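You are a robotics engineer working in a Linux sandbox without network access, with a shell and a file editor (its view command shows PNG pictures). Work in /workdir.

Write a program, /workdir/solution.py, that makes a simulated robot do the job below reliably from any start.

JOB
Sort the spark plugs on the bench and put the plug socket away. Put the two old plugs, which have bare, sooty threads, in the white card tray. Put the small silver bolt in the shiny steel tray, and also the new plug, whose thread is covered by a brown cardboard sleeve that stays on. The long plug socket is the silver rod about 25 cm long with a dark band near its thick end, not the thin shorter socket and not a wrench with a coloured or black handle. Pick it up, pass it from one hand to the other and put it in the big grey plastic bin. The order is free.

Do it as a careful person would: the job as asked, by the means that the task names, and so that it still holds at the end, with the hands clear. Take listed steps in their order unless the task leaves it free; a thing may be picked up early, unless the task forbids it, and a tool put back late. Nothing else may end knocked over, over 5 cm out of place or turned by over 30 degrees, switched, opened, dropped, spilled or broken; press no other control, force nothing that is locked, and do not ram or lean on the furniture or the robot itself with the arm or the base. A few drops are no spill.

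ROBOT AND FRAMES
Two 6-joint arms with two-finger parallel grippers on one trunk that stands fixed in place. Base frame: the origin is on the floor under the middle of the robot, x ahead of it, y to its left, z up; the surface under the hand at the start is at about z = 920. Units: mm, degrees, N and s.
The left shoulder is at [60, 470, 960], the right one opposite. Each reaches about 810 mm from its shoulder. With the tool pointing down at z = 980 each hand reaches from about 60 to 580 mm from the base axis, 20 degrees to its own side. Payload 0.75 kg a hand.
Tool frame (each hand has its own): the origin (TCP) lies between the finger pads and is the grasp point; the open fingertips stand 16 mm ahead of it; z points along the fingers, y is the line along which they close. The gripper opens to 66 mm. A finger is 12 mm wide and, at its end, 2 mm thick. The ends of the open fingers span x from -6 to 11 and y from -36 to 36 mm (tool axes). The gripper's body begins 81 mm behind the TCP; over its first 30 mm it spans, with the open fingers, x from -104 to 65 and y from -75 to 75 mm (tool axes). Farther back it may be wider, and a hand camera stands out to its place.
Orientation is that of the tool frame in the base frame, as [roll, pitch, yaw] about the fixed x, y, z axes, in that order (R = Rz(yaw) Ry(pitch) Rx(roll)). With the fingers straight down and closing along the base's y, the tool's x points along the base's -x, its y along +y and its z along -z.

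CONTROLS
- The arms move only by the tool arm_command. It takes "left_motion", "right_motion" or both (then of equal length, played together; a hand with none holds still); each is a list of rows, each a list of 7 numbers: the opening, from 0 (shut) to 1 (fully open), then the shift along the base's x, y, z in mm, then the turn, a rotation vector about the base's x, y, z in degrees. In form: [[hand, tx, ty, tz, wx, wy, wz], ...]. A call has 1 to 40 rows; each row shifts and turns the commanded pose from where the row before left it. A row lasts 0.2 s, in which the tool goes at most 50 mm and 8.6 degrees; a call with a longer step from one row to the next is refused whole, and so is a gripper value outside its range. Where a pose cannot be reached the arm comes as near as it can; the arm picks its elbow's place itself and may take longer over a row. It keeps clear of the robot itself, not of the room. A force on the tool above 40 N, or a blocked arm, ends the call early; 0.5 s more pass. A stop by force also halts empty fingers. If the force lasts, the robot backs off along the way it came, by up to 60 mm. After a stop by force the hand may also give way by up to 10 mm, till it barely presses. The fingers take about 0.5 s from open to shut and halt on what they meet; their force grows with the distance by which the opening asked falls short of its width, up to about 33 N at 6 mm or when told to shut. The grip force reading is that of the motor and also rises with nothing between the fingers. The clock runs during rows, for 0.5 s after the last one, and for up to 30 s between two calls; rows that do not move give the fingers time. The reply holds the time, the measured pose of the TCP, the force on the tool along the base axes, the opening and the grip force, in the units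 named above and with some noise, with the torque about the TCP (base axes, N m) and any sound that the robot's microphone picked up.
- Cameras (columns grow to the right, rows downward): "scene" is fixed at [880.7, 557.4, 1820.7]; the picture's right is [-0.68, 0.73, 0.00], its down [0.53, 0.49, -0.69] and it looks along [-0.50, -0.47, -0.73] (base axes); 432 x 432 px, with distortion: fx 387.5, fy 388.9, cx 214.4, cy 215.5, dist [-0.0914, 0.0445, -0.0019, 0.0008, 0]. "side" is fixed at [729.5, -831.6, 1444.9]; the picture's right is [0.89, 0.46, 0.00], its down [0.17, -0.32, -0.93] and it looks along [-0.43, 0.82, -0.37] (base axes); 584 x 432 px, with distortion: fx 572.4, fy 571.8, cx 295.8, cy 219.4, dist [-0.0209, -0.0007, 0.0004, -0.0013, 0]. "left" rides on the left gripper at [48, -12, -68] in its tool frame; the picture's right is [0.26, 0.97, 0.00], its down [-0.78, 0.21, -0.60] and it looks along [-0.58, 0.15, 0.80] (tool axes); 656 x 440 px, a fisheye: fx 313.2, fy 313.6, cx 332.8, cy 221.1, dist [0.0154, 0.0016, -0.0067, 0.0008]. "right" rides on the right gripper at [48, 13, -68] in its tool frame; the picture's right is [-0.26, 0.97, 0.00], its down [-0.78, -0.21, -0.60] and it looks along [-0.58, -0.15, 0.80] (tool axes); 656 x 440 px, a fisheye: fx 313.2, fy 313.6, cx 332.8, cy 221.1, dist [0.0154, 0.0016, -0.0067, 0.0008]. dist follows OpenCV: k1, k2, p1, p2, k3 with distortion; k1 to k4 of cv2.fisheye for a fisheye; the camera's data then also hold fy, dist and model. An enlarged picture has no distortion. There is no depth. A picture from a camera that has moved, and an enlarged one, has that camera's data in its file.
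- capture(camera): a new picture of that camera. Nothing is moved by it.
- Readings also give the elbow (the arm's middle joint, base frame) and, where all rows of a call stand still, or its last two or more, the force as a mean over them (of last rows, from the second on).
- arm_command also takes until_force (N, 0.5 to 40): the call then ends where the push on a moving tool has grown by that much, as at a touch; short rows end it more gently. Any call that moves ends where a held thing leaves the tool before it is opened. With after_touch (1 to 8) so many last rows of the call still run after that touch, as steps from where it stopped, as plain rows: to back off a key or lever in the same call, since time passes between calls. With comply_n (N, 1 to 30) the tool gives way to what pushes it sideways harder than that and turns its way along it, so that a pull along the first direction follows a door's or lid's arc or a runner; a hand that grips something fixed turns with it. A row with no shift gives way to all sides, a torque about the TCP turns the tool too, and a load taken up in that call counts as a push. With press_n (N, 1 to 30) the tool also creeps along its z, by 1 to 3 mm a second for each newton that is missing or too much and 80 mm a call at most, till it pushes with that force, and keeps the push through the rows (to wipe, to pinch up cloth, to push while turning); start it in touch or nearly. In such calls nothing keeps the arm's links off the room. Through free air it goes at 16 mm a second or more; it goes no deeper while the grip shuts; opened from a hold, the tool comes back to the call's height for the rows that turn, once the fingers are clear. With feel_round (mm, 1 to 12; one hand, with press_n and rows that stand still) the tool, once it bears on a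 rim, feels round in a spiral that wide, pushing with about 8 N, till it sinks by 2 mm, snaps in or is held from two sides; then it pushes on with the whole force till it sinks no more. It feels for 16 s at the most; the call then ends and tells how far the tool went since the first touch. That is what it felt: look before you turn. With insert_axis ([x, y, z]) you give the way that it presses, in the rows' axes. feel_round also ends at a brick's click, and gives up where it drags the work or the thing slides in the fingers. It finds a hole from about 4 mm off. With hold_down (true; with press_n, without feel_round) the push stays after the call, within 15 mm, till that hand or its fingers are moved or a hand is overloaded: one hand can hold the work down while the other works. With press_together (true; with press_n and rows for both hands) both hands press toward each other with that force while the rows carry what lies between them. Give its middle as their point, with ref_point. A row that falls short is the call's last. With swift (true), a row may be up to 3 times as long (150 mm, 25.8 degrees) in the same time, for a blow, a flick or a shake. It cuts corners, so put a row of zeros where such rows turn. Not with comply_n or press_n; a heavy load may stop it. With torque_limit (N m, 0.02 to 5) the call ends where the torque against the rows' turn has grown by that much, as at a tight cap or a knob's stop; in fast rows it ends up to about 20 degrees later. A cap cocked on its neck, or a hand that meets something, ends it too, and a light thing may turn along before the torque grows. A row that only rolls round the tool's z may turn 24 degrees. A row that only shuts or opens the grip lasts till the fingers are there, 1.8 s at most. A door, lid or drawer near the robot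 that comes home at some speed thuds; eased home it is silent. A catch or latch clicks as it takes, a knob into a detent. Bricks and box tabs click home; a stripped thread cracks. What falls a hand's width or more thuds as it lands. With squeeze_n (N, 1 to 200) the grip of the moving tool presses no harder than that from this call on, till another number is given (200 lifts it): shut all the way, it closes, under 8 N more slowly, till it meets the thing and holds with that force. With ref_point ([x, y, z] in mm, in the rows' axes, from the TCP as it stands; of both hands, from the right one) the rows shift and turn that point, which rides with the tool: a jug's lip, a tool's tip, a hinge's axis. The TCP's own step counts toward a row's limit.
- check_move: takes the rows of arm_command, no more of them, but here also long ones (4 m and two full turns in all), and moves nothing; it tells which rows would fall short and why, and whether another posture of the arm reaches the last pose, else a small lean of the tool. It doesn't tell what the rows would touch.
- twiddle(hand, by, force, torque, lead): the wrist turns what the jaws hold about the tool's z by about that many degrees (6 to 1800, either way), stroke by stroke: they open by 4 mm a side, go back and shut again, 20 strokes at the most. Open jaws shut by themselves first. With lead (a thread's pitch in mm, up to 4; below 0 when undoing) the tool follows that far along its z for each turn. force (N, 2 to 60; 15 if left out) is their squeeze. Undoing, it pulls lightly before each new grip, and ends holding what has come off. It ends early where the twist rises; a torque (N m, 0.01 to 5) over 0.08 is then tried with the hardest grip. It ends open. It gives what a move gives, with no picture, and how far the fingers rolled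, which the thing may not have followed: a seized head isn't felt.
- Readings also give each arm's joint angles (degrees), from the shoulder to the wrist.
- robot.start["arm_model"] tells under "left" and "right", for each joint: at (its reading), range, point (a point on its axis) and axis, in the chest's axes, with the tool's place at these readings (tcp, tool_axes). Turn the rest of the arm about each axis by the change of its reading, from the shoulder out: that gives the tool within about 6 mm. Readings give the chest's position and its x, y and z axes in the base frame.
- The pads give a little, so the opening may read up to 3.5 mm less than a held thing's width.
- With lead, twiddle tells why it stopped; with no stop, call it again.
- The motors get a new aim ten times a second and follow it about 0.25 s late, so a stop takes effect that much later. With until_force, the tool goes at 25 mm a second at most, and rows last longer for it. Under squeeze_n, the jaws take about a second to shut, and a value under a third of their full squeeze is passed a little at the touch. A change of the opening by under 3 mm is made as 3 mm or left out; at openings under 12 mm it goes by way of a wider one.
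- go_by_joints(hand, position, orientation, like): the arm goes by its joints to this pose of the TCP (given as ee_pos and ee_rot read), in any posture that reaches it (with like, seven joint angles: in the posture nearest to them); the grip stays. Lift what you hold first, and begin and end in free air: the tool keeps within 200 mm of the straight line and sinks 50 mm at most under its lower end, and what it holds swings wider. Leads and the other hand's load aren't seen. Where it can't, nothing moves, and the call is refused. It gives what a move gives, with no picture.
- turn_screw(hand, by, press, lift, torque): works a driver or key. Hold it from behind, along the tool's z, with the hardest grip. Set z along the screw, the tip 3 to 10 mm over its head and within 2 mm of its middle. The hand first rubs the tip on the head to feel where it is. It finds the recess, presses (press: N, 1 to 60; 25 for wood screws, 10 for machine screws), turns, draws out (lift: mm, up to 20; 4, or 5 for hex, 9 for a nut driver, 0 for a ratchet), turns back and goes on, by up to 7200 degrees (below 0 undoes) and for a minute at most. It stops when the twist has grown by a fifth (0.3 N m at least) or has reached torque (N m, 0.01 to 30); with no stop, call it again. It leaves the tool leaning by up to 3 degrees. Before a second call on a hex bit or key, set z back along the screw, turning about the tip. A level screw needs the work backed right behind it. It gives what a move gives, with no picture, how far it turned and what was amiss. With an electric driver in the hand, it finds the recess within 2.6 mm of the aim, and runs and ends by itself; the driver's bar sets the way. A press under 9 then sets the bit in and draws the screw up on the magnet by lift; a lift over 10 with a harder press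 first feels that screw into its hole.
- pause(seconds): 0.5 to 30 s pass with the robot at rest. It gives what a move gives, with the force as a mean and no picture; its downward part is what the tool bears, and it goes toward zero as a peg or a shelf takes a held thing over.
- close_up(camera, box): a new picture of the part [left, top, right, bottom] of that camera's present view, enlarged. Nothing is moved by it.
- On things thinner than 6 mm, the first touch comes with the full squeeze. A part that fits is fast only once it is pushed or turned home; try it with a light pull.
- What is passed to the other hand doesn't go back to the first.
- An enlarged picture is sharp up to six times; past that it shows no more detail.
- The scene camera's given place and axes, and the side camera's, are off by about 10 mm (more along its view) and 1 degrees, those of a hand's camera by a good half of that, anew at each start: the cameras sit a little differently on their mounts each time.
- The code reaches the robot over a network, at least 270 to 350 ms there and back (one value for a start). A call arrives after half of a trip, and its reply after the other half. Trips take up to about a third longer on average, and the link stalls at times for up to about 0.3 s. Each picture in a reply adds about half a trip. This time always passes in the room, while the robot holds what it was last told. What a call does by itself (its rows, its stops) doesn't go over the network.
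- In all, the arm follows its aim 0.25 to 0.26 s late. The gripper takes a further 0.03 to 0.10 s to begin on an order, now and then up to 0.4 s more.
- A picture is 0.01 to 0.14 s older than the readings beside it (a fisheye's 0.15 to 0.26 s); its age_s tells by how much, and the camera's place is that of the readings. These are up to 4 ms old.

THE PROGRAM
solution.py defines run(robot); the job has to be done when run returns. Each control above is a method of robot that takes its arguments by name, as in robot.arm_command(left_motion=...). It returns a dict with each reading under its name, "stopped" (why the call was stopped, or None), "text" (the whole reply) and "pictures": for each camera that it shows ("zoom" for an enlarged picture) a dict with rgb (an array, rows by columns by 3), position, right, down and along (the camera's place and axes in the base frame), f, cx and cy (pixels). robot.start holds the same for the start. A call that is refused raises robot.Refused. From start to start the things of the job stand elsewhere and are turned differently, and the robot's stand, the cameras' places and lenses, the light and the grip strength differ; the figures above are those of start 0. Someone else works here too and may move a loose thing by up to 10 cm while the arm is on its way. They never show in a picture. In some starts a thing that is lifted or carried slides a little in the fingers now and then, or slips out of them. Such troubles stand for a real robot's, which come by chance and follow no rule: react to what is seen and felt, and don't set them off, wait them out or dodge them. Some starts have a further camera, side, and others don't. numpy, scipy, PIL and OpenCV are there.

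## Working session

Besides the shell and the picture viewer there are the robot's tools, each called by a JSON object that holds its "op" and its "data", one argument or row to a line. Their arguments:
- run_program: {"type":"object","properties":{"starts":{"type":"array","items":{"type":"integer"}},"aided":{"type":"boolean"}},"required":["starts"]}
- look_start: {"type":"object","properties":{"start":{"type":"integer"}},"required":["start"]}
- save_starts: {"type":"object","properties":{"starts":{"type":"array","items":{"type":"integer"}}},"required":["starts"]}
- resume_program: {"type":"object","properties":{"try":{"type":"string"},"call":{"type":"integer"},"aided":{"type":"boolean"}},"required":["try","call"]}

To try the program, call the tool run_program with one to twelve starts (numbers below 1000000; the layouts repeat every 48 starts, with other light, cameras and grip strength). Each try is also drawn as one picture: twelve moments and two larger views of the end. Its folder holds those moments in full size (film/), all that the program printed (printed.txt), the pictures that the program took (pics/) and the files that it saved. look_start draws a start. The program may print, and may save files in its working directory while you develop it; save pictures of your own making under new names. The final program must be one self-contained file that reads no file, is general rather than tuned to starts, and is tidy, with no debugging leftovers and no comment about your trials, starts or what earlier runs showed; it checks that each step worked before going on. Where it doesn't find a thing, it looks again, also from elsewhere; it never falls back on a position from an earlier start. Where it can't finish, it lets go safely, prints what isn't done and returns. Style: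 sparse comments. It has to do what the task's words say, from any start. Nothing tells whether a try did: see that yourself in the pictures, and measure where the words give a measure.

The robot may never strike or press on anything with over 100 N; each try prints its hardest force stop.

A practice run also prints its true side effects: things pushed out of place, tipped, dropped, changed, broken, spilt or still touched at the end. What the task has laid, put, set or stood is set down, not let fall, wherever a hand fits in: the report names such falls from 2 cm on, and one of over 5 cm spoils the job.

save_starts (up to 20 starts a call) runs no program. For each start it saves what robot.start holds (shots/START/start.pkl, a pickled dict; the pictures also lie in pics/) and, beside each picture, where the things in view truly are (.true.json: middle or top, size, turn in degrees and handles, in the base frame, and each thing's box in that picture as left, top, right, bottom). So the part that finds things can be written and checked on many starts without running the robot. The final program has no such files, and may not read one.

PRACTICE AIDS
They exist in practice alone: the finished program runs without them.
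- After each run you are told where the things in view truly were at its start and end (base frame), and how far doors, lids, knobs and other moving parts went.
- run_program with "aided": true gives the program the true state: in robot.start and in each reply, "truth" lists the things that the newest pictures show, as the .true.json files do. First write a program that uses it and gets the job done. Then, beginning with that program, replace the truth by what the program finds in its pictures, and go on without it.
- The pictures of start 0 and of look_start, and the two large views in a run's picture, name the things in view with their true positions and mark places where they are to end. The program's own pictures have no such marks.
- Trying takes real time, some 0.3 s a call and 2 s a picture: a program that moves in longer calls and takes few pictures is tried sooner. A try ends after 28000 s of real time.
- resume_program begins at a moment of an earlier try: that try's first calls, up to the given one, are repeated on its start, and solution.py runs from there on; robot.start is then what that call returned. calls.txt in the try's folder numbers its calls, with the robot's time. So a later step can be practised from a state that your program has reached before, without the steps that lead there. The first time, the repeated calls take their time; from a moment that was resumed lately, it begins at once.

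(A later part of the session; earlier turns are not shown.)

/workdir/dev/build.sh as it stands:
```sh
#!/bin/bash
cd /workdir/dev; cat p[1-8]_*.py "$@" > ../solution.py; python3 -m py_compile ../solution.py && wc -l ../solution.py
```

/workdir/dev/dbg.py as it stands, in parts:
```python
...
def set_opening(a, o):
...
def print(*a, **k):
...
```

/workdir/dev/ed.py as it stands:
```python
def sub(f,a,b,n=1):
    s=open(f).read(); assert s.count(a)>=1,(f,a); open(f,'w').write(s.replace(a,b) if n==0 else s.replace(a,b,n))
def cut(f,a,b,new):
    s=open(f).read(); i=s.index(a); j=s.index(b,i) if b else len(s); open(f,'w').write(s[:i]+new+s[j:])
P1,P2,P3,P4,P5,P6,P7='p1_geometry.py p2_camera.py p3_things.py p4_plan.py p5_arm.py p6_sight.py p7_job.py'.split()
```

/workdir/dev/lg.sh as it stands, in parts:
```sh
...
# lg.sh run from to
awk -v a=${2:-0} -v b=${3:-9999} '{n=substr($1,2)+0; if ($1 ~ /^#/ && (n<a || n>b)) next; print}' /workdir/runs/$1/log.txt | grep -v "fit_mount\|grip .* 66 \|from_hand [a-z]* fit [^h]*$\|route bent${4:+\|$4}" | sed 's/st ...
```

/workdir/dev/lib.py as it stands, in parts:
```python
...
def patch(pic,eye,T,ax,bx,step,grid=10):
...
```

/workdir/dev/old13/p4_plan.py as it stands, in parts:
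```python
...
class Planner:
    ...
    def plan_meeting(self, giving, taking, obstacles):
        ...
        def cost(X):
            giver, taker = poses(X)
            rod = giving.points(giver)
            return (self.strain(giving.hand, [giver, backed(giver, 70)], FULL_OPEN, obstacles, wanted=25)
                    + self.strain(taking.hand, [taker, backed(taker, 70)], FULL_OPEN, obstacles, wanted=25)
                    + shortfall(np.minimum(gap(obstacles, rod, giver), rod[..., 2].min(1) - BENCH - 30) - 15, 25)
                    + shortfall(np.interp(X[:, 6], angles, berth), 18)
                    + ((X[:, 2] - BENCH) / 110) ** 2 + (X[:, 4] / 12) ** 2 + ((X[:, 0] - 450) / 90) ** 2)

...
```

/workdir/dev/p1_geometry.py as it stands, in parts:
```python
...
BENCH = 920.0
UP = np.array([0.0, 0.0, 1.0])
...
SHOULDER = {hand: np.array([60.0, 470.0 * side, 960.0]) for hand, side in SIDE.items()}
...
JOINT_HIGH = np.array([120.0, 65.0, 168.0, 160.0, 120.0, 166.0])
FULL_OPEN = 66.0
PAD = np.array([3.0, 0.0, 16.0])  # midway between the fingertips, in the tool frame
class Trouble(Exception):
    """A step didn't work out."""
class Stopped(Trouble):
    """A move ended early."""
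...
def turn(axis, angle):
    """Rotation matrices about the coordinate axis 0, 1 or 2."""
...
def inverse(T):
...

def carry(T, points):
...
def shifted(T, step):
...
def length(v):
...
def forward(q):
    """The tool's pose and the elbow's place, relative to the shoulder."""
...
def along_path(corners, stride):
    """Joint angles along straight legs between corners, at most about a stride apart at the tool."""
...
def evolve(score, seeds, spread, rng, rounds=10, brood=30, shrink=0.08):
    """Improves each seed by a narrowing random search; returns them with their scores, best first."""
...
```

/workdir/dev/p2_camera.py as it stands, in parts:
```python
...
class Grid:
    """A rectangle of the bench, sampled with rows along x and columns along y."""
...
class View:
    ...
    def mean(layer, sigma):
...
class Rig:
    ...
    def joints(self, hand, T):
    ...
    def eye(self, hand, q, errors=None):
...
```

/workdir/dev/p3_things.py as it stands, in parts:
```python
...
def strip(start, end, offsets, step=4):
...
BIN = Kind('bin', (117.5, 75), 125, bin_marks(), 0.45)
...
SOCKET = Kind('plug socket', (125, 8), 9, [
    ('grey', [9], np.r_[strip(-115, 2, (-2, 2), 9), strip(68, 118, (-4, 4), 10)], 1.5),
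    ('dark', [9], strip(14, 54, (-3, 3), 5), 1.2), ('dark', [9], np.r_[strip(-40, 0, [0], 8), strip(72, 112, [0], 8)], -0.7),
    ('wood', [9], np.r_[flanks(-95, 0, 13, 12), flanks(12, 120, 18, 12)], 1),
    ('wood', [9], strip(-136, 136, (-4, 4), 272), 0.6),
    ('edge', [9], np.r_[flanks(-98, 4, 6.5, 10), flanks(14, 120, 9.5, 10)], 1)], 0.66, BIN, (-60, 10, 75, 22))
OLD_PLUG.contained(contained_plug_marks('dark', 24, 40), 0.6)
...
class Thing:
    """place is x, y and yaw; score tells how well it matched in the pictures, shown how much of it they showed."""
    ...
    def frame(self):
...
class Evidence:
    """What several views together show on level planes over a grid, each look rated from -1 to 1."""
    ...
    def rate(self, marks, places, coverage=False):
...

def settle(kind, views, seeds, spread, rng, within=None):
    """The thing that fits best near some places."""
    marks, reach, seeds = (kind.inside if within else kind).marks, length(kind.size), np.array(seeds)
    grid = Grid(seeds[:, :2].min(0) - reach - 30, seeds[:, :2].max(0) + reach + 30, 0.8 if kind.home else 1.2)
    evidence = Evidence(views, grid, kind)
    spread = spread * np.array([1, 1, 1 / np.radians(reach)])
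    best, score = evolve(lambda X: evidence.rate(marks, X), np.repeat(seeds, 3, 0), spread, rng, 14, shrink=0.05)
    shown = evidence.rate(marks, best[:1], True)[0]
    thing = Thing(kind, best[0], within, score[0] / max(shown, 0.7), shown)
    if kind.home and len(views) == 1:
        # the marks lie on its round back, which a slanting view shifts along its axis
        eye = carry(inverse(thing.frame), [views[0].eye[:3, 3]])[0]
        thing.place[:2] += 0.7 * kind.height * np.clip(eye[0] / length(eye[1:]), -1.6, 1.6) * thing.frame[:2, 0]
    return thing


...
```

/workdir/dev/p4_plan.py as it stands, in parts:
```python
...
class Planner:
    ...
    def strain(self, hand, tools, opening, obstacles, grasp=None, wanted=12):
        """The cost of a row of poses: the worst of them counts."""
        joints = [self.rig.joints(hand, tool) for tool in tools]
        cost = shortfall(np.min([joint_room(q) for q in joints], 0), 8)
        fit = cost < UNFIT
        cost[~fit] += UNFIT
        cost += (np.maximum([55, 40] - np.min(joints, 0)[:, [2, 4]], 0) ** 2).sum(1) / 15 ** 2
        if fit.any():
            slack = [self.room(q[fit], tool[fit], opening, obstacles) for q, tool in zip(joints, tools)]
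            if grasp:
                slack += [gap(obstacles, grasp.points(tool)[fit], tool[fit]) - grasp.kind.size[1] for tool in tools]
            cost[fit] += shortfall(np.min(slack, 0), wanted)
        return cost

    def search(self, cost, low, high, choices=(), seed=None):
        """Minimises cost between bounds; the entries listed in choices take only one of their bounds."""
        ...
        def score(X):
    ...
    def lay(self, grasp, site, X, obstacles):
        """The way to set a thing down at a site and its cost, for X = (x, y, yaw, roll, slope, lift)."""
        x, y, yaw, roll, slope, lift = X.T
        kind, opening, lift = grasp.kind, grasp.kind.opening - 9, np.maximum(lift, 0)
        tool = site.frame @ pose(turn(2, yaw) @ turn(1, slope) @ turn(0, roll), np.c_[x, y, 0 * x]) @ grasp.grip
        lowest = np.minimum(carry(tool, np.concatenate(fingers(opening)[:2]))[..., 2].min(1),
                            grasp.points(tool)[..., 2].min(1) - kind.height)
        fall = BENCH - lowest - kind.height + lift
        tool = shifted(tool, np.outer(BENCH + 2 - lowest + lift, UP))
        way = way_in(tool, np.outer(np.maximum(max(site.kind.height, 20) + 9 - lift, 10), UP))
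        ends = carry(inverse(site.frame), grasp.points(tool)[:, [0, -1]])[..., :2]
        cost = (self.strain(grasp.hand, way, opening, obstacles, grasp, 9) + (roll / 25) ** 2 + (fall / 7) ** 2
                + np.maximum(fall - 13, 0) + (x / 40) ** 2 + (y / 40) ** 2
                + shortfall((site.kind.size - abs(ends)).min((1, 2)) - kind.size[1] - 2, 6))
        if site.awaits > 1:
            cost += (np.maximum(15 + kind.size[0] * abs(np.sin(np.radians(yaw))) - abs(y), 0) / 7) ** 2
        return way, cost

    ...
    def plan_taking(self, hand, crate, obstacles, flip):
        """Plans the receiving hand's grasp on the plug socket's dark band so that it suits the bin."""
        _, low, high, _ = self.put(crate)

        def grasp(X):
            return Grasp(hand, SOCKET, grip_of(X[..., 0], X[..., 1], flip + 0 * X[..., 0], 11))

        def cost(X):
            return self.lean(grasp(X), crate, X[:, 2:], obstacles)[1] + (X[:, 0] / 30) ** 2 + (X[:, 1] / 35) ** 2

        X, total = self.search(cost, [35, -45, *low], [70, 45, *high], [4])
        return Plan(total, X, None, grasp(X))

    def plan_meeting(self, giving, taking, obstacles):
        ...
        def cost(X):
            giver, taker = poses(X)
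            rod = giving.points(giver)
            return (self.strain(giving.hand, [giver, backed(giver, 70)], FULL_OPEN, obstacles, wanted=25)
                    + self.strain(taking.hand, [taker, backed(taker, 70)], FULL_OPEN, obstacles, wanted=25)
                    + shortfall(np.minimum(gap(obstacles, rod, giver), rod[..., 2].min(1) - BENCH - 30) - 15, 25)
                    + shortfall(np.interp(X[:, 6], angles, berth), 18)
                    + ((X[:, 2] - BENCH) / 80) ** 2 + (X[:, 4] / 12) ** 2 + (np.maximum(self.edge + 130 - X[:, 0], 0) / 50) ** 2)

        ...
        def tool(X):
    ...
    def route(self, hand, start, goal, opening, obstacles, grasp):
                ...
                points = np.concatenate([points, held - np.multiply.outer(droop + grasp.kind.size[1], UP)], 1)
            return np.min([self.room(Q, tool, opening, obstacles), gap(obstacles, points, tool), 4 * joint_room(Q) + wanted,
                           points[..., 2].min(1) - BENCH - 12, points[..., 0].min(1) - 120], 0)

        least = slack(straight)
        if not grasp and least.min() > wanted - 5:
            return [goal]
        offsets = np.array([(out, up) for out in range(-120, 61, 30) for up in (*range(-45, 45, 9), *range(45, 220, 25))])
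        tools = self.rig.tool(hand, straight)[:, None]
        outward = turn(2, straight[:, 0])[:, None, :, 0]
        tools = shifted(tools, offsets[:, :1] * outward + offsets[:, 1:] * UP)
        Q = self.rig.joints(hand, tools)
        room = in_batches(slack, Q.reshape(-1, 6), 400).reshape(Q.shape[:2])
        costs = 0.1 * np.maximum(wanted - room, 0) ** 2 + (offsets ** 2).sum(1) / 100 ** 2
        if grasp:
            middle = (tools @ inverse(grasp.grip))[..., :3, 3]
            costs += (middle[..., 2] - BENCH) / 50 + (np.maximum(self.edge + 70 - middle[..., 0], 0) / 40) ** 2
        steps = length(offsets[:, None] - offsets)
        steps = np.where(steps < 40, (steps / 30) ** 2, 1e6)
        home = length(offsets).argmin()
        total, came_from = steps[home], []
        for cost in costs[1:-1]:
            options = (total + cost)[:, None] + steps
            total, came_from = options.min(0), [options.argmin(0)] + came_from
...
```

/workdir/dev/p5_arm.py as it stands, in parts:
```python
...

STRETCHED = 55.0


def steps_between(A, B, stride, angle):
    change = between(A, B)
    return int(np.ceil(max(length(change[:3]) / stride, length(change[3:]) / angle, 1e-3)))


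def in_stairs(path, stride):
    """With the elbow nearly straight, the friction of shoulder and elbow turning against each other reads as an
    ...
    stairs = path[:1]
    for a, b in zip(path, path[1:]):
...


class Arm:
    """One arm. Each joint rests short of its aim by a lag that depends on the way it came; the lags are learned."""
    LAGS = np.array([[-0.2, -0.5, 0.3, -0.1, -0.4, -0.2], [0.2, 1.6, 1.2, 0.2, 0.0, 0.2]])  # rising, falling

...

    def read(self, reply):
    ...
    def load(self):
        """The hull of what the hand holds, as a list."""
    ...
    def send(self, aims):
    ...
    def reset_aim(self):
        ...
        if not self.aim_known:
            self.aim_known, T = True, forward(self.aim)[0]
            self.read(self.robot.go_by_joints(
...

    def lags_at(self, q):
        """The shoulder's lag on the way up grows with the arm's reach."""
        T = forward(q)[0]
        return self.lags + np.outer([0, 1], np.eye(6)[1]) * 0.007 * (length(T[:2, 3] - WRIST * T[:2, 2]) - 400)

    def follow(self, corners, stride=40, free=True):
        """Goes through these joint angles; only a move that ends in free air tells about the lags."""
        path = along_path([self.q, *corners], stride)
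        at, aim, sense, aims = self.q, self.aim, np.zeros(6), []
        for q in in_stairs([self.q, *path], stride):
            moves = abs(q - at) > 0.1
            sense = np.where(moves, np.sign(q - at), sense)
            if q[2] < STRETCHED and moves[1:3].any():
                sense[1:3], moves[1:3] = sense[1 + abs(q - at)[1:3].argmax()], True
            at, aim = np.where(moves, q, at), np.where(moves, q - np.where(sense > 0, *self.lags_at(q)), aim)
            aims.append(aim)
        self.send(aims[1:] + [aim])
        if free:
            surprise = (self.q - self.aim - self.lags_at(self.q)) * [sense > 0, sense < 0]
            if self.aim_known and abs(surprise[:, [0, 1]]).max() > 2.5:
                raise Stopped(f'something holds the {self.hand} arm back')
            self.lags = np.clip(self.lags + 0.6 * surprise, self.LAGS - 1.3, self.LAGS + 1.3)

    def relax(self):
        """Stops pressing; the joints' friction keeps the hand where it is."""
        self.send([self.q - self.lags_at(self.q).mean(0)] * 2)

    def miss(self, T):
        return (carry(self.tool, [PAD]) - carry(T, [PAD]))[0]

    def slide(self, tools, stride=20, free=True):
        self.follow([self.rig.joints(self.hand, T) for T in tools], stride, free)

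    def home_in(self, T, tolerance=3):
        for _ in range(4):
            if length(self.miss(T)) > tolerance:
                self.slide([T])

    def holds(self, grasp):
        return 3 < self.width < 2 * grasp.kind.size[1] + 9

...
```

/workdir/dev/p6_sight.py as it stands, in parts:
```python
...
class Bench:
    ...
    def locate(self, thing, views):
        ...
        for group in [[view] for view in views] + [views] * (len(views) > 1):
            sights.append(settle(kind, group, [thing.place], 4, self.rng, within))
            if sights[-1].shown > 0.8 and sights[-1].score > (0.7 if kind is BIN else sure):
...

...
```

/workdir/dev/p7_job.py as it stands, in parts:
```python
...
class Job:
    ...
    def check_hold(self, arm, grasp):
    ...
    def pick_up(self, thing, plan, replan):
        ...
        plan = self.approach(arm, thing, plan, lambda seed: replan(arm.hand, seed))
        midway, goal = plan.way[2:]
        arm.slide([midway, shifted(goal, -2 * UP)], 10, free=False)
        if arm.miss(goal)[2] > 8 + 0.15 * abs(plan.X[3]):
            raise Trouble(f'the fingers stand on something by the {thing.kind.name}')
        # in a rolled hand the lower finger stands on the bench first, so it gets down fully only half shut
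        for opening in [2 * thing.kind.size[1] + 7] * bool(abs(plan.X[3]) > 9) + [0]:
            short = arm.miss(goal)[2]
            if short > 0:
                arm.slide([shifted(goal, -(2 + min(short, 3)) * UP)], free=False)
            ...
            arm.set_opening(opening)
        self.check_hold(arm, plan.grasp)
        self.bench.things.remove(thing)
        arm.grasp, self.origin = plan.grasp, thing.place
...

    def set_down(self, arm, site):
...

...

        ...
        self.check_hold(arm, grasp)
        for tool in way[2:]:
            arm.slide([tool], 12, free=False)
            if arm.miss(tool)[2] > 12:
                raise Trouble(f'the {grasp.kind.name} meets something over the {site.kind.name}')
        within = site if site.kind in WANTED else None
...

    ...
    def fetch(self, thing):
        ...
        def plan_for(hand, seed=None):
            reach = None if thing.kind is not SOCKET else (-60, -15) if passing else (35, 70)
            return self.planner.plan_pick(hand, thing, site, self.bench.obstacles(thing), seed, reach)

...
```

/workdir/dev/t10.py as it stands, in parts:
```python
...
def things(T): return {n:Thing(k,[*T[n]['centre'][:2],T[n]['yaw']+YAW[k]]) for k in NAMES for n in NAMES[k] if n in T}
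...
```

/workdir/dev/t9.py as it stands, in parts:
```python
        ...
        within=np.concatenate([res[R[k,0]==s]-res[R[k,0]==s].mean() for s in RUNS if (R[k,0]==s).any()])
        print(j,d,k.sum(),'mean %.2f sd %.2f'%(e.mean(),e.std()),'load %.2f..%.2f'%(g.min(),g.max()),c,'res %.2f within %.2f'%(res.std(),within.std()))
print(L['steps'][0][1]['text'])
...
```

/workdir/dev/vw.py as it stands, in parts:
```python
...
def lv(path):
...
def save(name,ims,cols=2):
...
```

```bash
cd /workdir/dev; cat vw.py lib.py; cat t21.py | head -40; ls /workdir/runs | tr '\n' ' '
```

```text
exec(open('lib.py').read())
KINDS={k.name:k for k in WANTED}
NAMES={OLD_PLUG:['old number 1 spark plug','old number 2 spark plug'],NEW_PLUG:['new spark plug'],BOLT:['coil bolt'],SOCKET:['long spark plug socket'],WHITE_TRAY:['white card tray'],STEEL_TRAY:['steel parts tray'],BIN:['parts bin']}
YAW={OLD_PLUG:90,NEW_PLUG:87,BOLT:90,SOCKET:90,WHITE_TRAY:0,STEEL_TRAY:0,BIN:-90}
def lv(path):
    d=pickle.load(open(glob.glob(path)[0] if '*' in path else path,'rb'));p=d['pic'];p['rgb']=cv2.imdecode(p['rgb'],1)
    seen=cv2.imdecode(d['seen'],0);p['covered']=seen>0;v=View(p,d['eye']);d['view']=v
    b=Bench(np.random.default_rng(0))
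    for n,pl,w in d['things']: b.things.append(Thing(KINDS[n],pl))
    for t,(n,pl,w) in zip(b.things,d['things']): t.within=b.first(KINDS[w]) if w else None
    d['bench']=b
    return d
def save(name,ims,cols=2):
    h=max(i.shape[0] for i in ims);w=max(i.shape[1] for i in ims)
    ims=[np.pad(i,((0,h-i.shape[0]),(0,w-i.shape[1]),(0,0))) for i in ims]
    while len(ims)%cols: ims.append(ims[0]*0)
    cv2.imwrite(name,np.vstack([np.hstack(ims[i:i+cols]) for i in range(0,len(ims),cols)])[...,::-1])
def marked(d):
    v=d['view'];im=v.picture['rgb'].copy();im[v.seen==0]=im[v.seen==0]//2+np.uint8([0,0,60])
    for t in d['bench'].things:
        cv2.polylines(im,[cv2.convexHull(v.pixels(t.hull()).astype(np.int32))],True,(0,255,0),1)
    return im
if __name__=='__main__' and len(sys.argv)>2:
    save('/tmp/v.png',[marked(lv(f'/workdir/runs/{sys.argv[1]}/v{int(n):03d}_*.pkl')) for n in sys.argv[2:]])
import pickle,sys,glob,time,os
for f in sorted(glob.glob('/workdir/dev/p[1-9]_*.py')): exec(compile(open(f).read(),f,'exec'))
np.set_printoptions(suppress=True,linewidth=220,precision=2)
def rq(r,h): return backward(pose(Rotation.from_euler('xyz',r[h+'_ee_rot'],degrees=True).as_matrix(),r[h+'_ee_pos']-SHOULDER[h]))
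def loadrun(name):
    f=glob.glob(f'/workdir/runs/00[47]_start{name}/log.pkl')[0]
    L=pickle.load(open(f,'rb'));rig=Rig(L['start']['pictures']['scene'])
    rig.errors,rig.mounts=pickle.load(open(f.replace('log.pkl','rig.pkl'),'rb'))
    L['T']={t['name']:t for t in reversed(L['start']['truth'])}
    return L,rig
RUNS=[0,2,8,1,5,9,10,12,18,21,22,25,30]
def patch(pic,eye,T,ax,bx,step,grid=10):
    a,b=np.meshgrid(np.arange(*ax,step),np.arange(*bx,step))
    U=project(pic,eye,carry(T,np.stack([a,b,0*a],-1)))
    im=cv2.remap(pic['rgb'],U[...,0],U[...,1],cv2.INTER_CUBIC);g=im.copy()
    if grid:
        for v in range(-200,200,grid):
            c=(255,0,0) if v%50==0 else (0,255,255)
            cv2.line(g,(int((v-ax[0])/step),0),(int((v-ax[0])/step),3000),c);cv2.line(g,(0,int((v-bx[0])/step)),(3000,int((v-bx[0])/step)),c)
    return cv2.addWeighted(im,.78,g,.22,0)
exec(open('vw.py').read().split("if __name__")[0])
rng=np.random.default_rng(0)
ims=[]
for run,n,name,k in [('013_start22',69,'old number 1 spark plug',OLD_PLUG),('013_start22',69,'old number 2 spark plug',OLD_PLUG),('013_start22',70,'old number 1 spark plug',OLD_PLUG),('013_start22',27,'old number 1 spark plug',OLD_PLUG),('013_start0',70,'old number 1 spark plug',OLD_PLUG),('013_start0',91,'old number 2 spark plug',OLD_PLUG),('013_start22',27,'new spark plug',NEW_PLUG),('013_start0',29,'new spark plug',NEW_PLUG)]:
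    d=lv(f'/workdir/runs/{run}/v{n:03d}_*.pkl');v=d['view'];tr=d['T'][name]
    s,sh=settle(k,[v],[[tr['centre'][0]+5,tr['centre'][1]+(6 if '22' in run else -2),tr['yaw']+YAW[k]]],4,rng)
    row=[patch(v.picture,v.eye,s.axis,(-70,70),(-25,25),.4)]
    ev=Evidence([v],Grid(s.place[:2]-90,s.place[:2]+90,.8),k.coarsest)
    a,b=np.meshgrid(np.arange(-70,70,.4),np.arange(-25,25,.4));P=carry(s.frame,np.stack([a,b,0*a],-1))[...,:2]
    pl=ev.plane(7);L={n:((ev.grid.read(pl[n],P)+1)*127).astype(np.uint8) for n in ('wood','white','dark','card')}
    row+=[np.dstack([L['wood'],L['white'],L['dark']]),np.dstack([L['card']]*3)]
    print(n,'%.2f'%s.score,[(m[0],round(float(ev.rate([m],s.place[None])[0]),2)) for m in k.marks], 'ray',(carry(inverse(s.axis),[v.eye[:3,3]])[0]).round())
    ims+=row
save('/tmp/v.png',ims,3)
003_start0 004_start0 004_start2 004_start8 005_start2 006_start2 007_start1 007_start10 007_start12 007_start18 007_start21 007_start22 007_start25 007_start30 007_start5 007_start9 008_start0 009_start0 010_start0 011_start0 012_start0 013_start0 013_start22 014_start1 014_start10 014_start12 014_start18 014_start2 014_start22 015_start1 015_start10 015_start12 015_start18 016_start1 016_start10 016_start12 017_start1 017_start10 017_start22 018_start10 018_start12 
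```

```bash
cd /workdir/dev; export OMP_NUM_THREADS=1 OPENBLAS_NUM_THREADS=1; cat > t30.py <<'E'
exec(open('vw.py').read().split("if __name__")[0])
rng=np.random.default_rng(0)
# collect views showing the rod on the bench
S=[]
for f in sorted(glob.glob('/workdir/runs/01[3458]_*/v*.pkl')):
    d=pickle.load(open(f,'rb')); t=d['T'].get('long spark plug socket')
    if not t or t['centre'][2]>931 or 'over' in f: continue
    if any(a[2] and a[2][0]=='plug socket' for a in d['arms'].values()): continue
    if d['tag']!='scene' and length(d['eye'][:2,3]-t['centre'][:2])>170: continue
    d=lv(f);v=d['view'];T=Thing(SOCKET,[*t['centre'][:2],t['yaw']+90])
    if not any(x.kind is SOCKET and length(x.place[:2]-T.place[:2])<30 and abs((x.place[2]-T.place[2]+180)%360-180)<20 for x in d['bench'].things): continue
    ev=Evidence([v],Grid(T.place[:2]-160,T.place[:2]+160,2),SOCKET)
    if ev.rate(SOCKET.marks,T.place[None],True)[0]>.75: S.append((f,T.place))
pickle.dump(S,open('/tmp/rodviews.pkl','wb'));print(len(S),sum('scene' in f for f,_ in S))
ims=[]
for f,pl in S[::max(len(S)//12,1)][:12]:
    v=lv(f)['view'];T=Thing(SOCKET,pl)
    r=settle(SOCKET,[v],[pl],4,rng)
    print(f[14:],'%.2f'%r.score,carry(inverse(T.frame),[r.frame[:3,3]])[0][:2].round(1),'eye',carry(inverse(T.axis),[v.eye[:3,3]])[0].round())
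    ims.append(patch(v.picture,v.eye,T.axis,(-150,150),(-22,22),.3))
save('/tmp/v.png',[i[:110*2] for i in ims[:7]],1)
E
python3 t30.py
```

```text
88 67
013_start0/v030_scene.pkl 0.78 [-0.8 -5.4] eye [ 136. -454.  895.]
014_start1/v035_scene.pkl 0.85 [-3.1 -0.4] eye [-1152.  -213.   767.]
014_start1/v086_scene.pkl 0.82 [-5.4 -1. ] eye [-1150.  -212.   761.]
014_start10/v045_scene.pkl 0.78 [3.4 3.8] eye [ 262. -216.  916.]
014_start10/v141_left.pkl 0.85 [0.5 0.7] eye [-64.   2. 163.]
014_start12/v069_scene.pkl 0.91 [-0.   5.1] eye [-1009.   197.   863.]
014_start2/v069_scene.pkl 0.82 [0.7 6.5] eye [-240. -740.  698.]
014_start22/v032_scene.pkl 0.64 [ 1.6 -0.7] eye [373. 188. 833.]
015_start1/v080_scene.pkl 0.83 [-3.  -0.2] eye [-1150.  -214.   763.]
015_start10/v051_scene.pkl 0.79 [2.6 3.7] eye [ 261. -217.  915.]
015_start12/v084_scene.pkl 0.91 [0.  5.6] eye [-1009.   198.   865.]
018_start10/v031_scene.pkl 0.75 [2.8 7. ] eye [ 262. -215.  916.]
```

View /tmp/v.png

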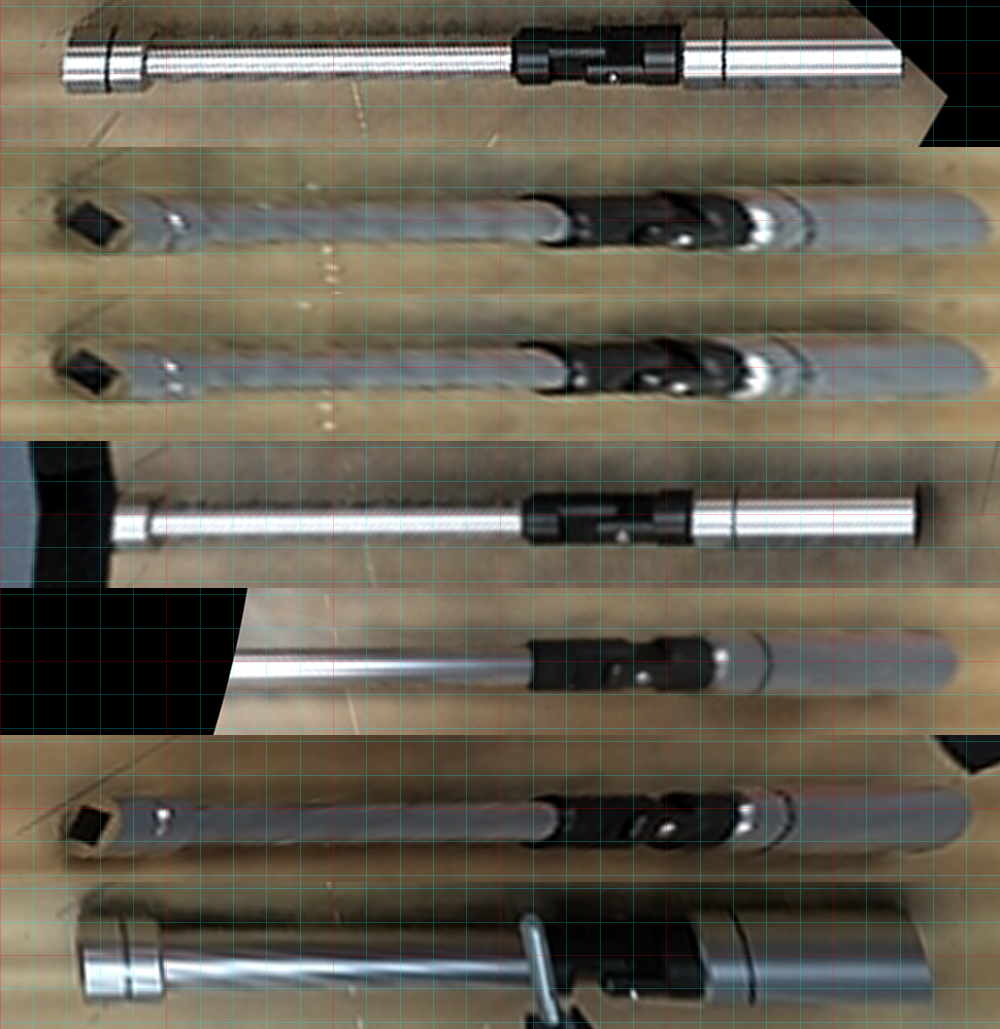

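```bash
cd /workdir/dev; export OMP_NUM_THREADS=1 OPENBLAS_NUM_THREADS=1; cat > t31.py <<'E'
exec(open('vw.py').read().split("if __name__")[0])
rng=np.random.default_rng(0)
S=pickle.load(open('/tmp/rodviews.pkl','rb'))
S=[s for s in S if 'scene' not in s[0]]+[s for s in S if 'scene' in s[0]][::3]
V=[(f,lv(f)['view'],pl) for f,pl in S]
base=list(SOCKET.marks)
def ends(xs): return np.array([(s,d,0) for s in xs for d in (-3,0,3)],float)
A=list(base);A[1]=('dark',[9],strip(10,56,(-3,3),4.6),1.2);A[2]=('dark',[9],np.r_[strip(-4,4,[0],2),strip(62,66,[0],2),strip(-40,-10,[0],10),strip(80,110,[0],10)],-0.7)
B=A+[('edge',[9],ends((7,59)),0.4)]
for name,m in (('base',base),('A',A),('B',B)):
    SOCKET.marks=m;R=[]
    for f,v,pl in V:
        r=settle(SOCKET,[v],[pl+np.r_[rng.normal(size=2)*4,0]],4,rng)
        R.append([*carry(inverse(Thing(SOCKET,pl).frame),[r.frame[:3,3]])[0][:2],r.score,'scene' in f])
    R=np.array(R)
    for k in (0,1): print(name,'scene' if k else 'hand','along',R[R[:,3]==k,0].round().astype(int),'score %.2f min %.2f'%(R[R[:,3]==k,2].mean(),R[R[:,3]==k,2].min()))
print('lat',R[R[:,3]==0,1].round().astype(int))
E
python3 t31.py
```

```text
base hand along [-1  8 -4 -3  1 -3  8  5  5  3  4  6  6  9  4 -1 -1 -1 -1  4  5] score 0.84 min 0.58
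base scene along [-1  8 -3 -3 -2 -4  3  1  0  0  0 -8 -2 -4 -2 -3 -3 -3  1  0 -2  0 -1] score 0.84 min 0.68
A hand along [0 4 2 2 1 2 5 1 2 4 2 3 3 6 5 2 1 1 2 0 5] score 0.83 min 0.56
A scene along [-3  7 -1  9 -1 -1  1  0  1  1  0  2  0 -5 -1  5 -2 -2 -1  1  0  1  1] score 0.82 min 0.64
B hand along [-1  4  2  2  1  1  4  1  5  4  2  2  3  6  6  3  3  2  3  0  5] score 0.81 min 0.57
B scene along [-3  7  5  4  4  3  0 -1  3  1  1  2  1  5  7  6 -5  3 -1  1  1  1  1] score 0.79 min 0.68
lat [-7 -1  1  1  1  1  4 -1 -1  1  3  5  4 -2 -3 -3 -3 -3 -3  4  2]
```

```bash
cd /workdir/dev; export OMP_NUM_THREADS=1; cat > t32.py <<'E'
exec(open('lib.py').read())
import re
R=[]
for f in sorted(glob.glob('/workdir/runs/01[58]_*/lag.txt')):
    stops=[int(l.split()[0][1:]) for l in open(f.replace('lag.txt','log.txt')) if 'force on the' in l or 'left the tool' in l]
    last={}
    for l in open(f):
        n,h,free=l.split()[:3];q,miss,lag=[np.array(x.split(),float) for x in re.findall(r'\[(.*?)\]',l)]
        if h in last and free=='free' and q[2]>56 and int(n)<min(stops+[999]): R.append([*q,*miss,*lag,*(q-last[h]),hash(f+h)%1000])
        last[h]=q
R=np.array(R);q,miss,lag,d=R[:,:6],R[:,6:12],R[:,12:18],R[:,18:24]
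T,e=forward(q);rw=length((T[:,:3,3]-200*T[:,:3,2])[:,:2]);rt=length((T[:,:3,3]-110*T[:,:3,2])[:,:2]);re_=e[:,0]*np.cos(np.radians(q[:,0]))+e[:,1]*np.sin(np.radians(q[:,0]))
print(len(R),'miss rms',miss.std(0),'mean',miss.mean(0))
for j in range(6):
    for s in (1,-1):
        m=s*d[:,j]>3
        if j==1: m&=(lag[:,1]<.9+(rt-400)*.004)==(s>0)
        for nm,x in (('rt',rt-400),) if j!=2 else (('fore',rt-re_-300),):
            c=np.polyfit(x[m],lag[m,j],1);print(j,s,m.sum(),'mean %.2f sd %.2f'%(lag[m,j].mean(),lag[m,j].std()),nm,'%.4f %.2f'%tuple(c),'res %.2f'%(lag[m,j]-np.polyval(c,x[m])).std())
E
python3 t32.py
```

```text
285 miss rms [0.3  0.4  0.58 0.55 0.62 0.41] mean [-0.01  0.04 -0.07  0.01  0.11 -0.01]
0 1 64 mean -0.14 sd 0.37 rt -0.0005 -0.15 res 0.36
0 -1 60 mean 0.10 sd 0.34 rt -0.0012 0.03 res 0.32
1 1 65 mean -0.22 sd 0.40 rt 0.0017 -0.21 res 0.38
1 -1 48 mean 1.34 sd 0.70 rt 0.0049 1.86 res 0.30
2 1 78 mean -0.33 sd 0.52 fore 0.0152 -0.19 res 0.46
2 -1 110 mean 0.64 sd 0.71 fore 0.0131 0.62 res 0.69
3 1 25 mean -0.19 sd 0.57 rt 0.0008 -0.19 res 0.57
3 -1 24 mean -0.05 sd 0.63 rt 0.0008 -0.06 res 0.62
4 1 107 mean 0.15 sd 0.71 rt 0.0004 0.16 res 0.71
4 -1 75 mean 0.55 sd 0.71 rt -0.0004 0.55 res 0.71
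5 1 67 mean -0.05 sd 0.40 rt 0.0004 -0.04 res 0.40
5 -1 68 mean 0.03 sd 0.42 rt -0.0008 -0.01 res 0.41
```

```bash
cd /workdir/dev; mkdir -p old15; cp p[1-7]_*.py old15/; python3 - <<'E'
exec(open('ed.py').read())
# ---- arm
cut(P5,'STRETCHED = 55.0','def steps_between','')
cut(P5,'def in_stairs','class Arm:','')
sub(P1,"FULL_OPEN = 66.0","STRETCHED = 48.0  # with the elbow straighter than this, joint friction reads as a large force\nFULL_OPEN = 66.0")
sub(P5,"LAGS = np.array([[-0.2, -0.5, 0.3, -0.1, -0.4, -0.2], [0.2, 1.6, 1.2, 0.2, 0.0, 0.2]])","LAGS = np.array([[-0.15, -0.25, -0.1, -0.15, -0.1, -0.1], [0.15, 1.85, 0.9, 0.1, 0.3, 0.1]])")
sub(P5,"self.aim_known, T = True, forward(self.aim)[0]","self.aim_known, self.aim = True, self.q - self.lags_at(self.q).mean(0)\n            T = forward(self.aim)[0]")
cut(P5,'    def lags_at','    def miss(','''    def lags_at(self, q):
        """The shoulder's lags grow with the arm's reach."""
        reach = length(carry(forward(q)[0], [-110 * UP])[0, :2])
        return self.lags + np.outer([0.0017, 0.005], np.eye(6)[1]) * (reach - 400)

    def in_turns(self, path, aims):
        """Stretched out, the friction of a lifting shoulder and a bending elbow together reads as an overload.

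        So there the elbow waits till the shoulder has lifted and eased off; the hand passes above its path.
        """
        lags = np.array([self.lags_at(q) for q in path])
        lifting = (path[:, 1] - aims[:, 1] > lags[:, :, 1].mean(1) + 0.4) & (np.r_[self.q[2], path[:-1, 2]] < STRETCHED)
        result, straightest = [self.aim], self.q[2]
        for q, aim, (rising, falling), lifts, goes_on in zip(path, aims, lags, lifting, [*lifting[1:], False]):
            straightest = min(straightest, q[2]) if lifts else q[2]
            if not lifts:
                result.append(aim)
                continue
            before, after = result[-1].copy(), aim.copy()
            before[2] = after[2] = straightest - falling[2] - 1.5
            result += list(np.linspace(before, after, int(abs(after - before)[1]) + 2))
            if not goes_on:
                eased, bent = after.copy(), aim.copy()
                eased[1] = bent[1] = q[1] - (rising[1] + falling[1]) / 2
                bent[2] = q[2] - rising[2]
                result += [after, eased, *np.linspace(eased, bent, int((bent - eased)[2] / 2.5) + 2)]
                straightest = q[2]
        return result[1:]

    def follow(self, corners, stride=40, free=True):
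        """Goes through these joint angles; only a move that ends in free air tells about the lags."""
        path = along_path([self.q, *corners], stride)
        at, aims, sense = self.q, [self.aim], np.zeros(6)
        for q in path:
            moves = abs(q - at) > 0.1
            at, sense = np.where(moves, q, at), np.where(moves, np.sign(q - at), sense)
            aims.append(np.where(moves, q - np.where(sense > 0, *self.lags_at(q)), aims[-1]))
        aims = self.in_turns(np.array(path), np.array(aims[1:]))
        self.send(aims + aims[-1:])
        if free and self.aim_known and self.q[2] > STRETCHED + 4:
            surprise = (self.q - self.aim - self.lags_at(self.q)) * [sense > 0, sense < 0]
            if abs(surprise[:, [0, 1]]).max() > 3:
                raise Stopped(f'something holds the {self.hand} arm back')
            self.lags = np.clip(self.lags + 0.5 * surprise, self.LAGS - 1.3, self.LAGS + 1.3)

''')
# ---- planner
sub(P4,"cost += (np.maximum([55, 40] - np.min(joints, 0)[:, [2, 4]], 0) ** 2).sum(1) / 15 ** 2","cost += length(np.maximum([STRETCHED + 5, 40] - np.min(joints, 0)[:, [2, 4]], 0) / [6, 15]) ** 2")
sub(P4,'''        tools = self.rig.tool(hand, straight)[:, None]
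        outward = turn(2, straight[:, 0])[:, None, :, 0]
        tools = shifted(tools, offsets[:, :1] * outward + offsets[:, 1:] * UP)
        Q = self.rig.joints(hand, tools)
''','''        outward = turn(2, straight[:, 0])[:, None, :, 0]
        tools = shifted(self.rig.tool(hand, straight)[:, None], offsets[:, :1] * outward)
        Q = self.rig.joints(hand, tools)
        Q[..., 1] -= np.degrees(offsets[:, 1] / length(tools[..., :3, 3] - SHOULDER[hand]))
''')
sub(P4,'''        costs = 0.1 * np.maximum(wanted - room, 0) ** 2 + (offsets ** 2).sum(1) / 100 ** 2
        if grasp:
            middle = (tools @ inverse(grasp.grip))[..., :3, 3]''','''        costs = (0.1 * np.maximum(wanted - room, 0) ** 2 + (offsets ** 2).sum(1) / 100 ** 2
                 + (np.maximum(STRETCHED + 4 - Q[..., 2], 0) / 8) ** 2)
        if grasp:
            middle = (self.rig.tool(hand, Q) @ inverse(grasp.grip))[..., :3, 3]''')
sub(P4,"X, total = self.search(cost, [35, -45, *low], [70, 45, *high], [4])","X, total = self.search(cost, [17, -45, *low], [24, 45, *high], [4])")
sub(P4,"((X[:, 2] - BENCH) / 80) ** 2","((X[:, 2] - BENCH) / 110) ** 2")
sub(P4,"- kind.size[1] - 2, 6))","- kind.size[1] - 2, 15))")
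sub(P3,"0.66, BIN, (-60, 10, 75, 22))","0.65, BIN, (-20, 5, 22, 22))")
sub(P3,"('dark', [9], strip(14, 54, (-3, 3), 5), 1.2), ('dark', [9], np.r_[strip(-40, 0, [0], 8), strip(72, 112, [0], 8)], -0.7),",
 "('dark', [9], strip(12, 58, (-3, 3), 4.6), 1.2),\n    ('dark', [9], np.r_[strip(-40, -10, [0], 10), strip(-2, 6, [0], 2), strip(64, 68, [0], 2), strip(80, 110, [0], 10)], -0.7),")
sub(P7,"reach = None if thing.kind is not SOCKET else (-60, -15) if passing else (35, 70)","reach = (-30, -25) if passing else None")
# ---- containers keep their place unless the picture says otherwise
sub(P3,"def settle(kind, views, seeds, spread, rng, within=None):\n    \"\"\"The thing that fits best near some places.\"\"\"","def settle(kind, views, seeds, spread, rng, within=None, inertia=0.0):\n    \"\"\"The thing that fits best near some places; inertia is what each mm from the first of them costs.\"\"\"")
sub(P3,'''    best, score = evolve(lambda X: evidence.rate(marks, X), np.repeat(seeds, 3, 0), spread, rng, 14, shrink=0.05)
    shown = evidence.rate(marks, best[:1], True)[0]
    thing = Thing(kind, best[0], within, score[0] / max(shown, 0.7), shown)''','''    best = evolve(lambda X: evidence.rate(marks, X) - inertia * length(X[:, :2] - seeds[0, :2]),
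                  np.repeat(seeds, 3, 0), spread, rng, 14, shrink=0.05)[0][:1]
    shown = evidence.rate(marks, best, True)[0]
    thing = Thing(kind, best[0], within, evidence.rate(marks, best)[0] / max(shown, 0.7), shown)''')
sub(P6,"sights.append(settle(kind, group, [thing.place], 4, self.rng, within))","sights.append(settle(kind, group, [thing.place], 4, self.rng, within, 0 if kind.home else 0.006))")
# ---- picking and setting down
cut(P7,"        midway, goal = plan.way[2:]","        self.check_hold(arm, plan.grasp)\n        self.bench.things.remove",'''        midway, goal = plan.way[2:]
        arm.slide([midway, shifted(goal, -2 * UP)], 10, free=False)
        if not arm.touch_down(goal, 7) < 7 + 0.15 * abs(plan.X[3]):
            raise Trouble(f'the fingers stand on something by the {thing.kind.name}')
        # in a rolled hand the lower finger stands on the bench first, so it gets down fully only half shut
        for opening in [2 * thing.kind.size[1] + 7] * bool(abs(plan.X[3]) > 9) + [0]:
            arm.set_opening(opening)
''')
sub(P7,'''        for tool in way[2:]:
            arm.slide([tool], 12, free=False)
            if arm.miss(tool)[2] > 12:
''','''        for tool in way[2:]:
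            arm.slide([tool], 12, free=False)
            if arm.miss(tool)[2] > 4 and arm.touch_down(tool, 4) > (14 if grasp.kind is SOCKET else 7):
''')
sub(P5,"    def home_in(self","""    def touch_down(self, T, depth):
        \"\"\"Aims a little below a pose, which presses by a few newtons at most; tells how far above it the hand stays.\"\"\"
        self.slide([shifted(T, -depth * UP)], free=False)
        return self.miss(T)[2]

    def home_in(self""")
sub(P7,"if not arm.touch_down(goal, 7) < 7 + 0.15 * abs(plan.X[3]):","if arm.touch_down(goal, 7) > 7 + 0.15 * abs(plan.X[3]):")
E
cat tplan.py | head -30; ./build.sh dbg.py
```

```text
exec(open('lib.py').read())
from common import truth,load
NAMES={OLD_PLUG:['old number 1 spark plug','old number 2 spark plug'],NEW_PLUG:['new spark plug'],BOLT:['coil bolt'],SOCKET:['long spark plug socket'],WHITE_TRAY:['white card tray'],STEEL_TRAY:['steel parts tray'],BIN:['parts bin']}
YAW={OLD_PLUG:90,NEW_PLUG:87,BOLT:90,SOCKET:90,WHITE_TRAY:0,STEEL_TRAY:0,BIN:-90}
def world(s):
    T={t['name']:t for t in truth(s)};out=[]
    for k,ns in NAMES.items():
        for n in ns:
            if n in T: out.append(Thing(k,[*T[n]['centre'][:2],T[n]['yaw']+YAW[k]+(30 if k is BOLT else 0)]))
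            else: print('missing',s,n)
    return out
if __name__=='__main__':
  print(len(BODY_POINTS),len(np.concatenate(fingers(30))))
  for s in map(int,sys.argv[1:]):
    W=world(s);P=Planner(Rig(load(s)['pictures']['scene']),np.random.default_rng(0));t0=time.time();o=[]
    for t in [t for t in W if t.kind in(OLD_PLUG,NEW_PLUG,BOLT)]:
        home=next(u for u in W if u.kind is t.kind.home);obs=[obstacle(u) for u in W if u is not t];res={}
        for h in SIDE:
            def cost(X):
                g,w,c=P.pick(h,t,X[:,:4],obs);return c+P.lay(g,home,X[:,4:],obs,t is W[0] or t.kind is NEW_PLUG)[1]
            hx,hy=home.kind.size-15
            for effort in (1,4):
                res[h]=P.search(cost,[t.kind.hold[0],-50,0,-35,-hx,-hy,-200,-50,-20,-15],[t.kind.hold[2],40,180,35,hx,hy,200,50,20,35],[2],effort=effort)
                if min(r[1] for r in res.values())<4: break
        h=min(res,key=lambda h:res[h][1]);X=res[h][0]
        o.append('%s %.1f s%d,p%d r%d r%d,sl%d,up%d'%(h[0],res[h][1],X[0],X[1],X[3],X[7],X[8],max(X[9],0)))
        t.place=np.r_[carry(home.frame,[[X[4],X[5],0]])[0,:2],home.place[2]+X[6]];t.within=home
    print(s,' | '.join(o),'%.0fs'%(time.time()-t0),flush=True)
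1888 ../solution.py
```

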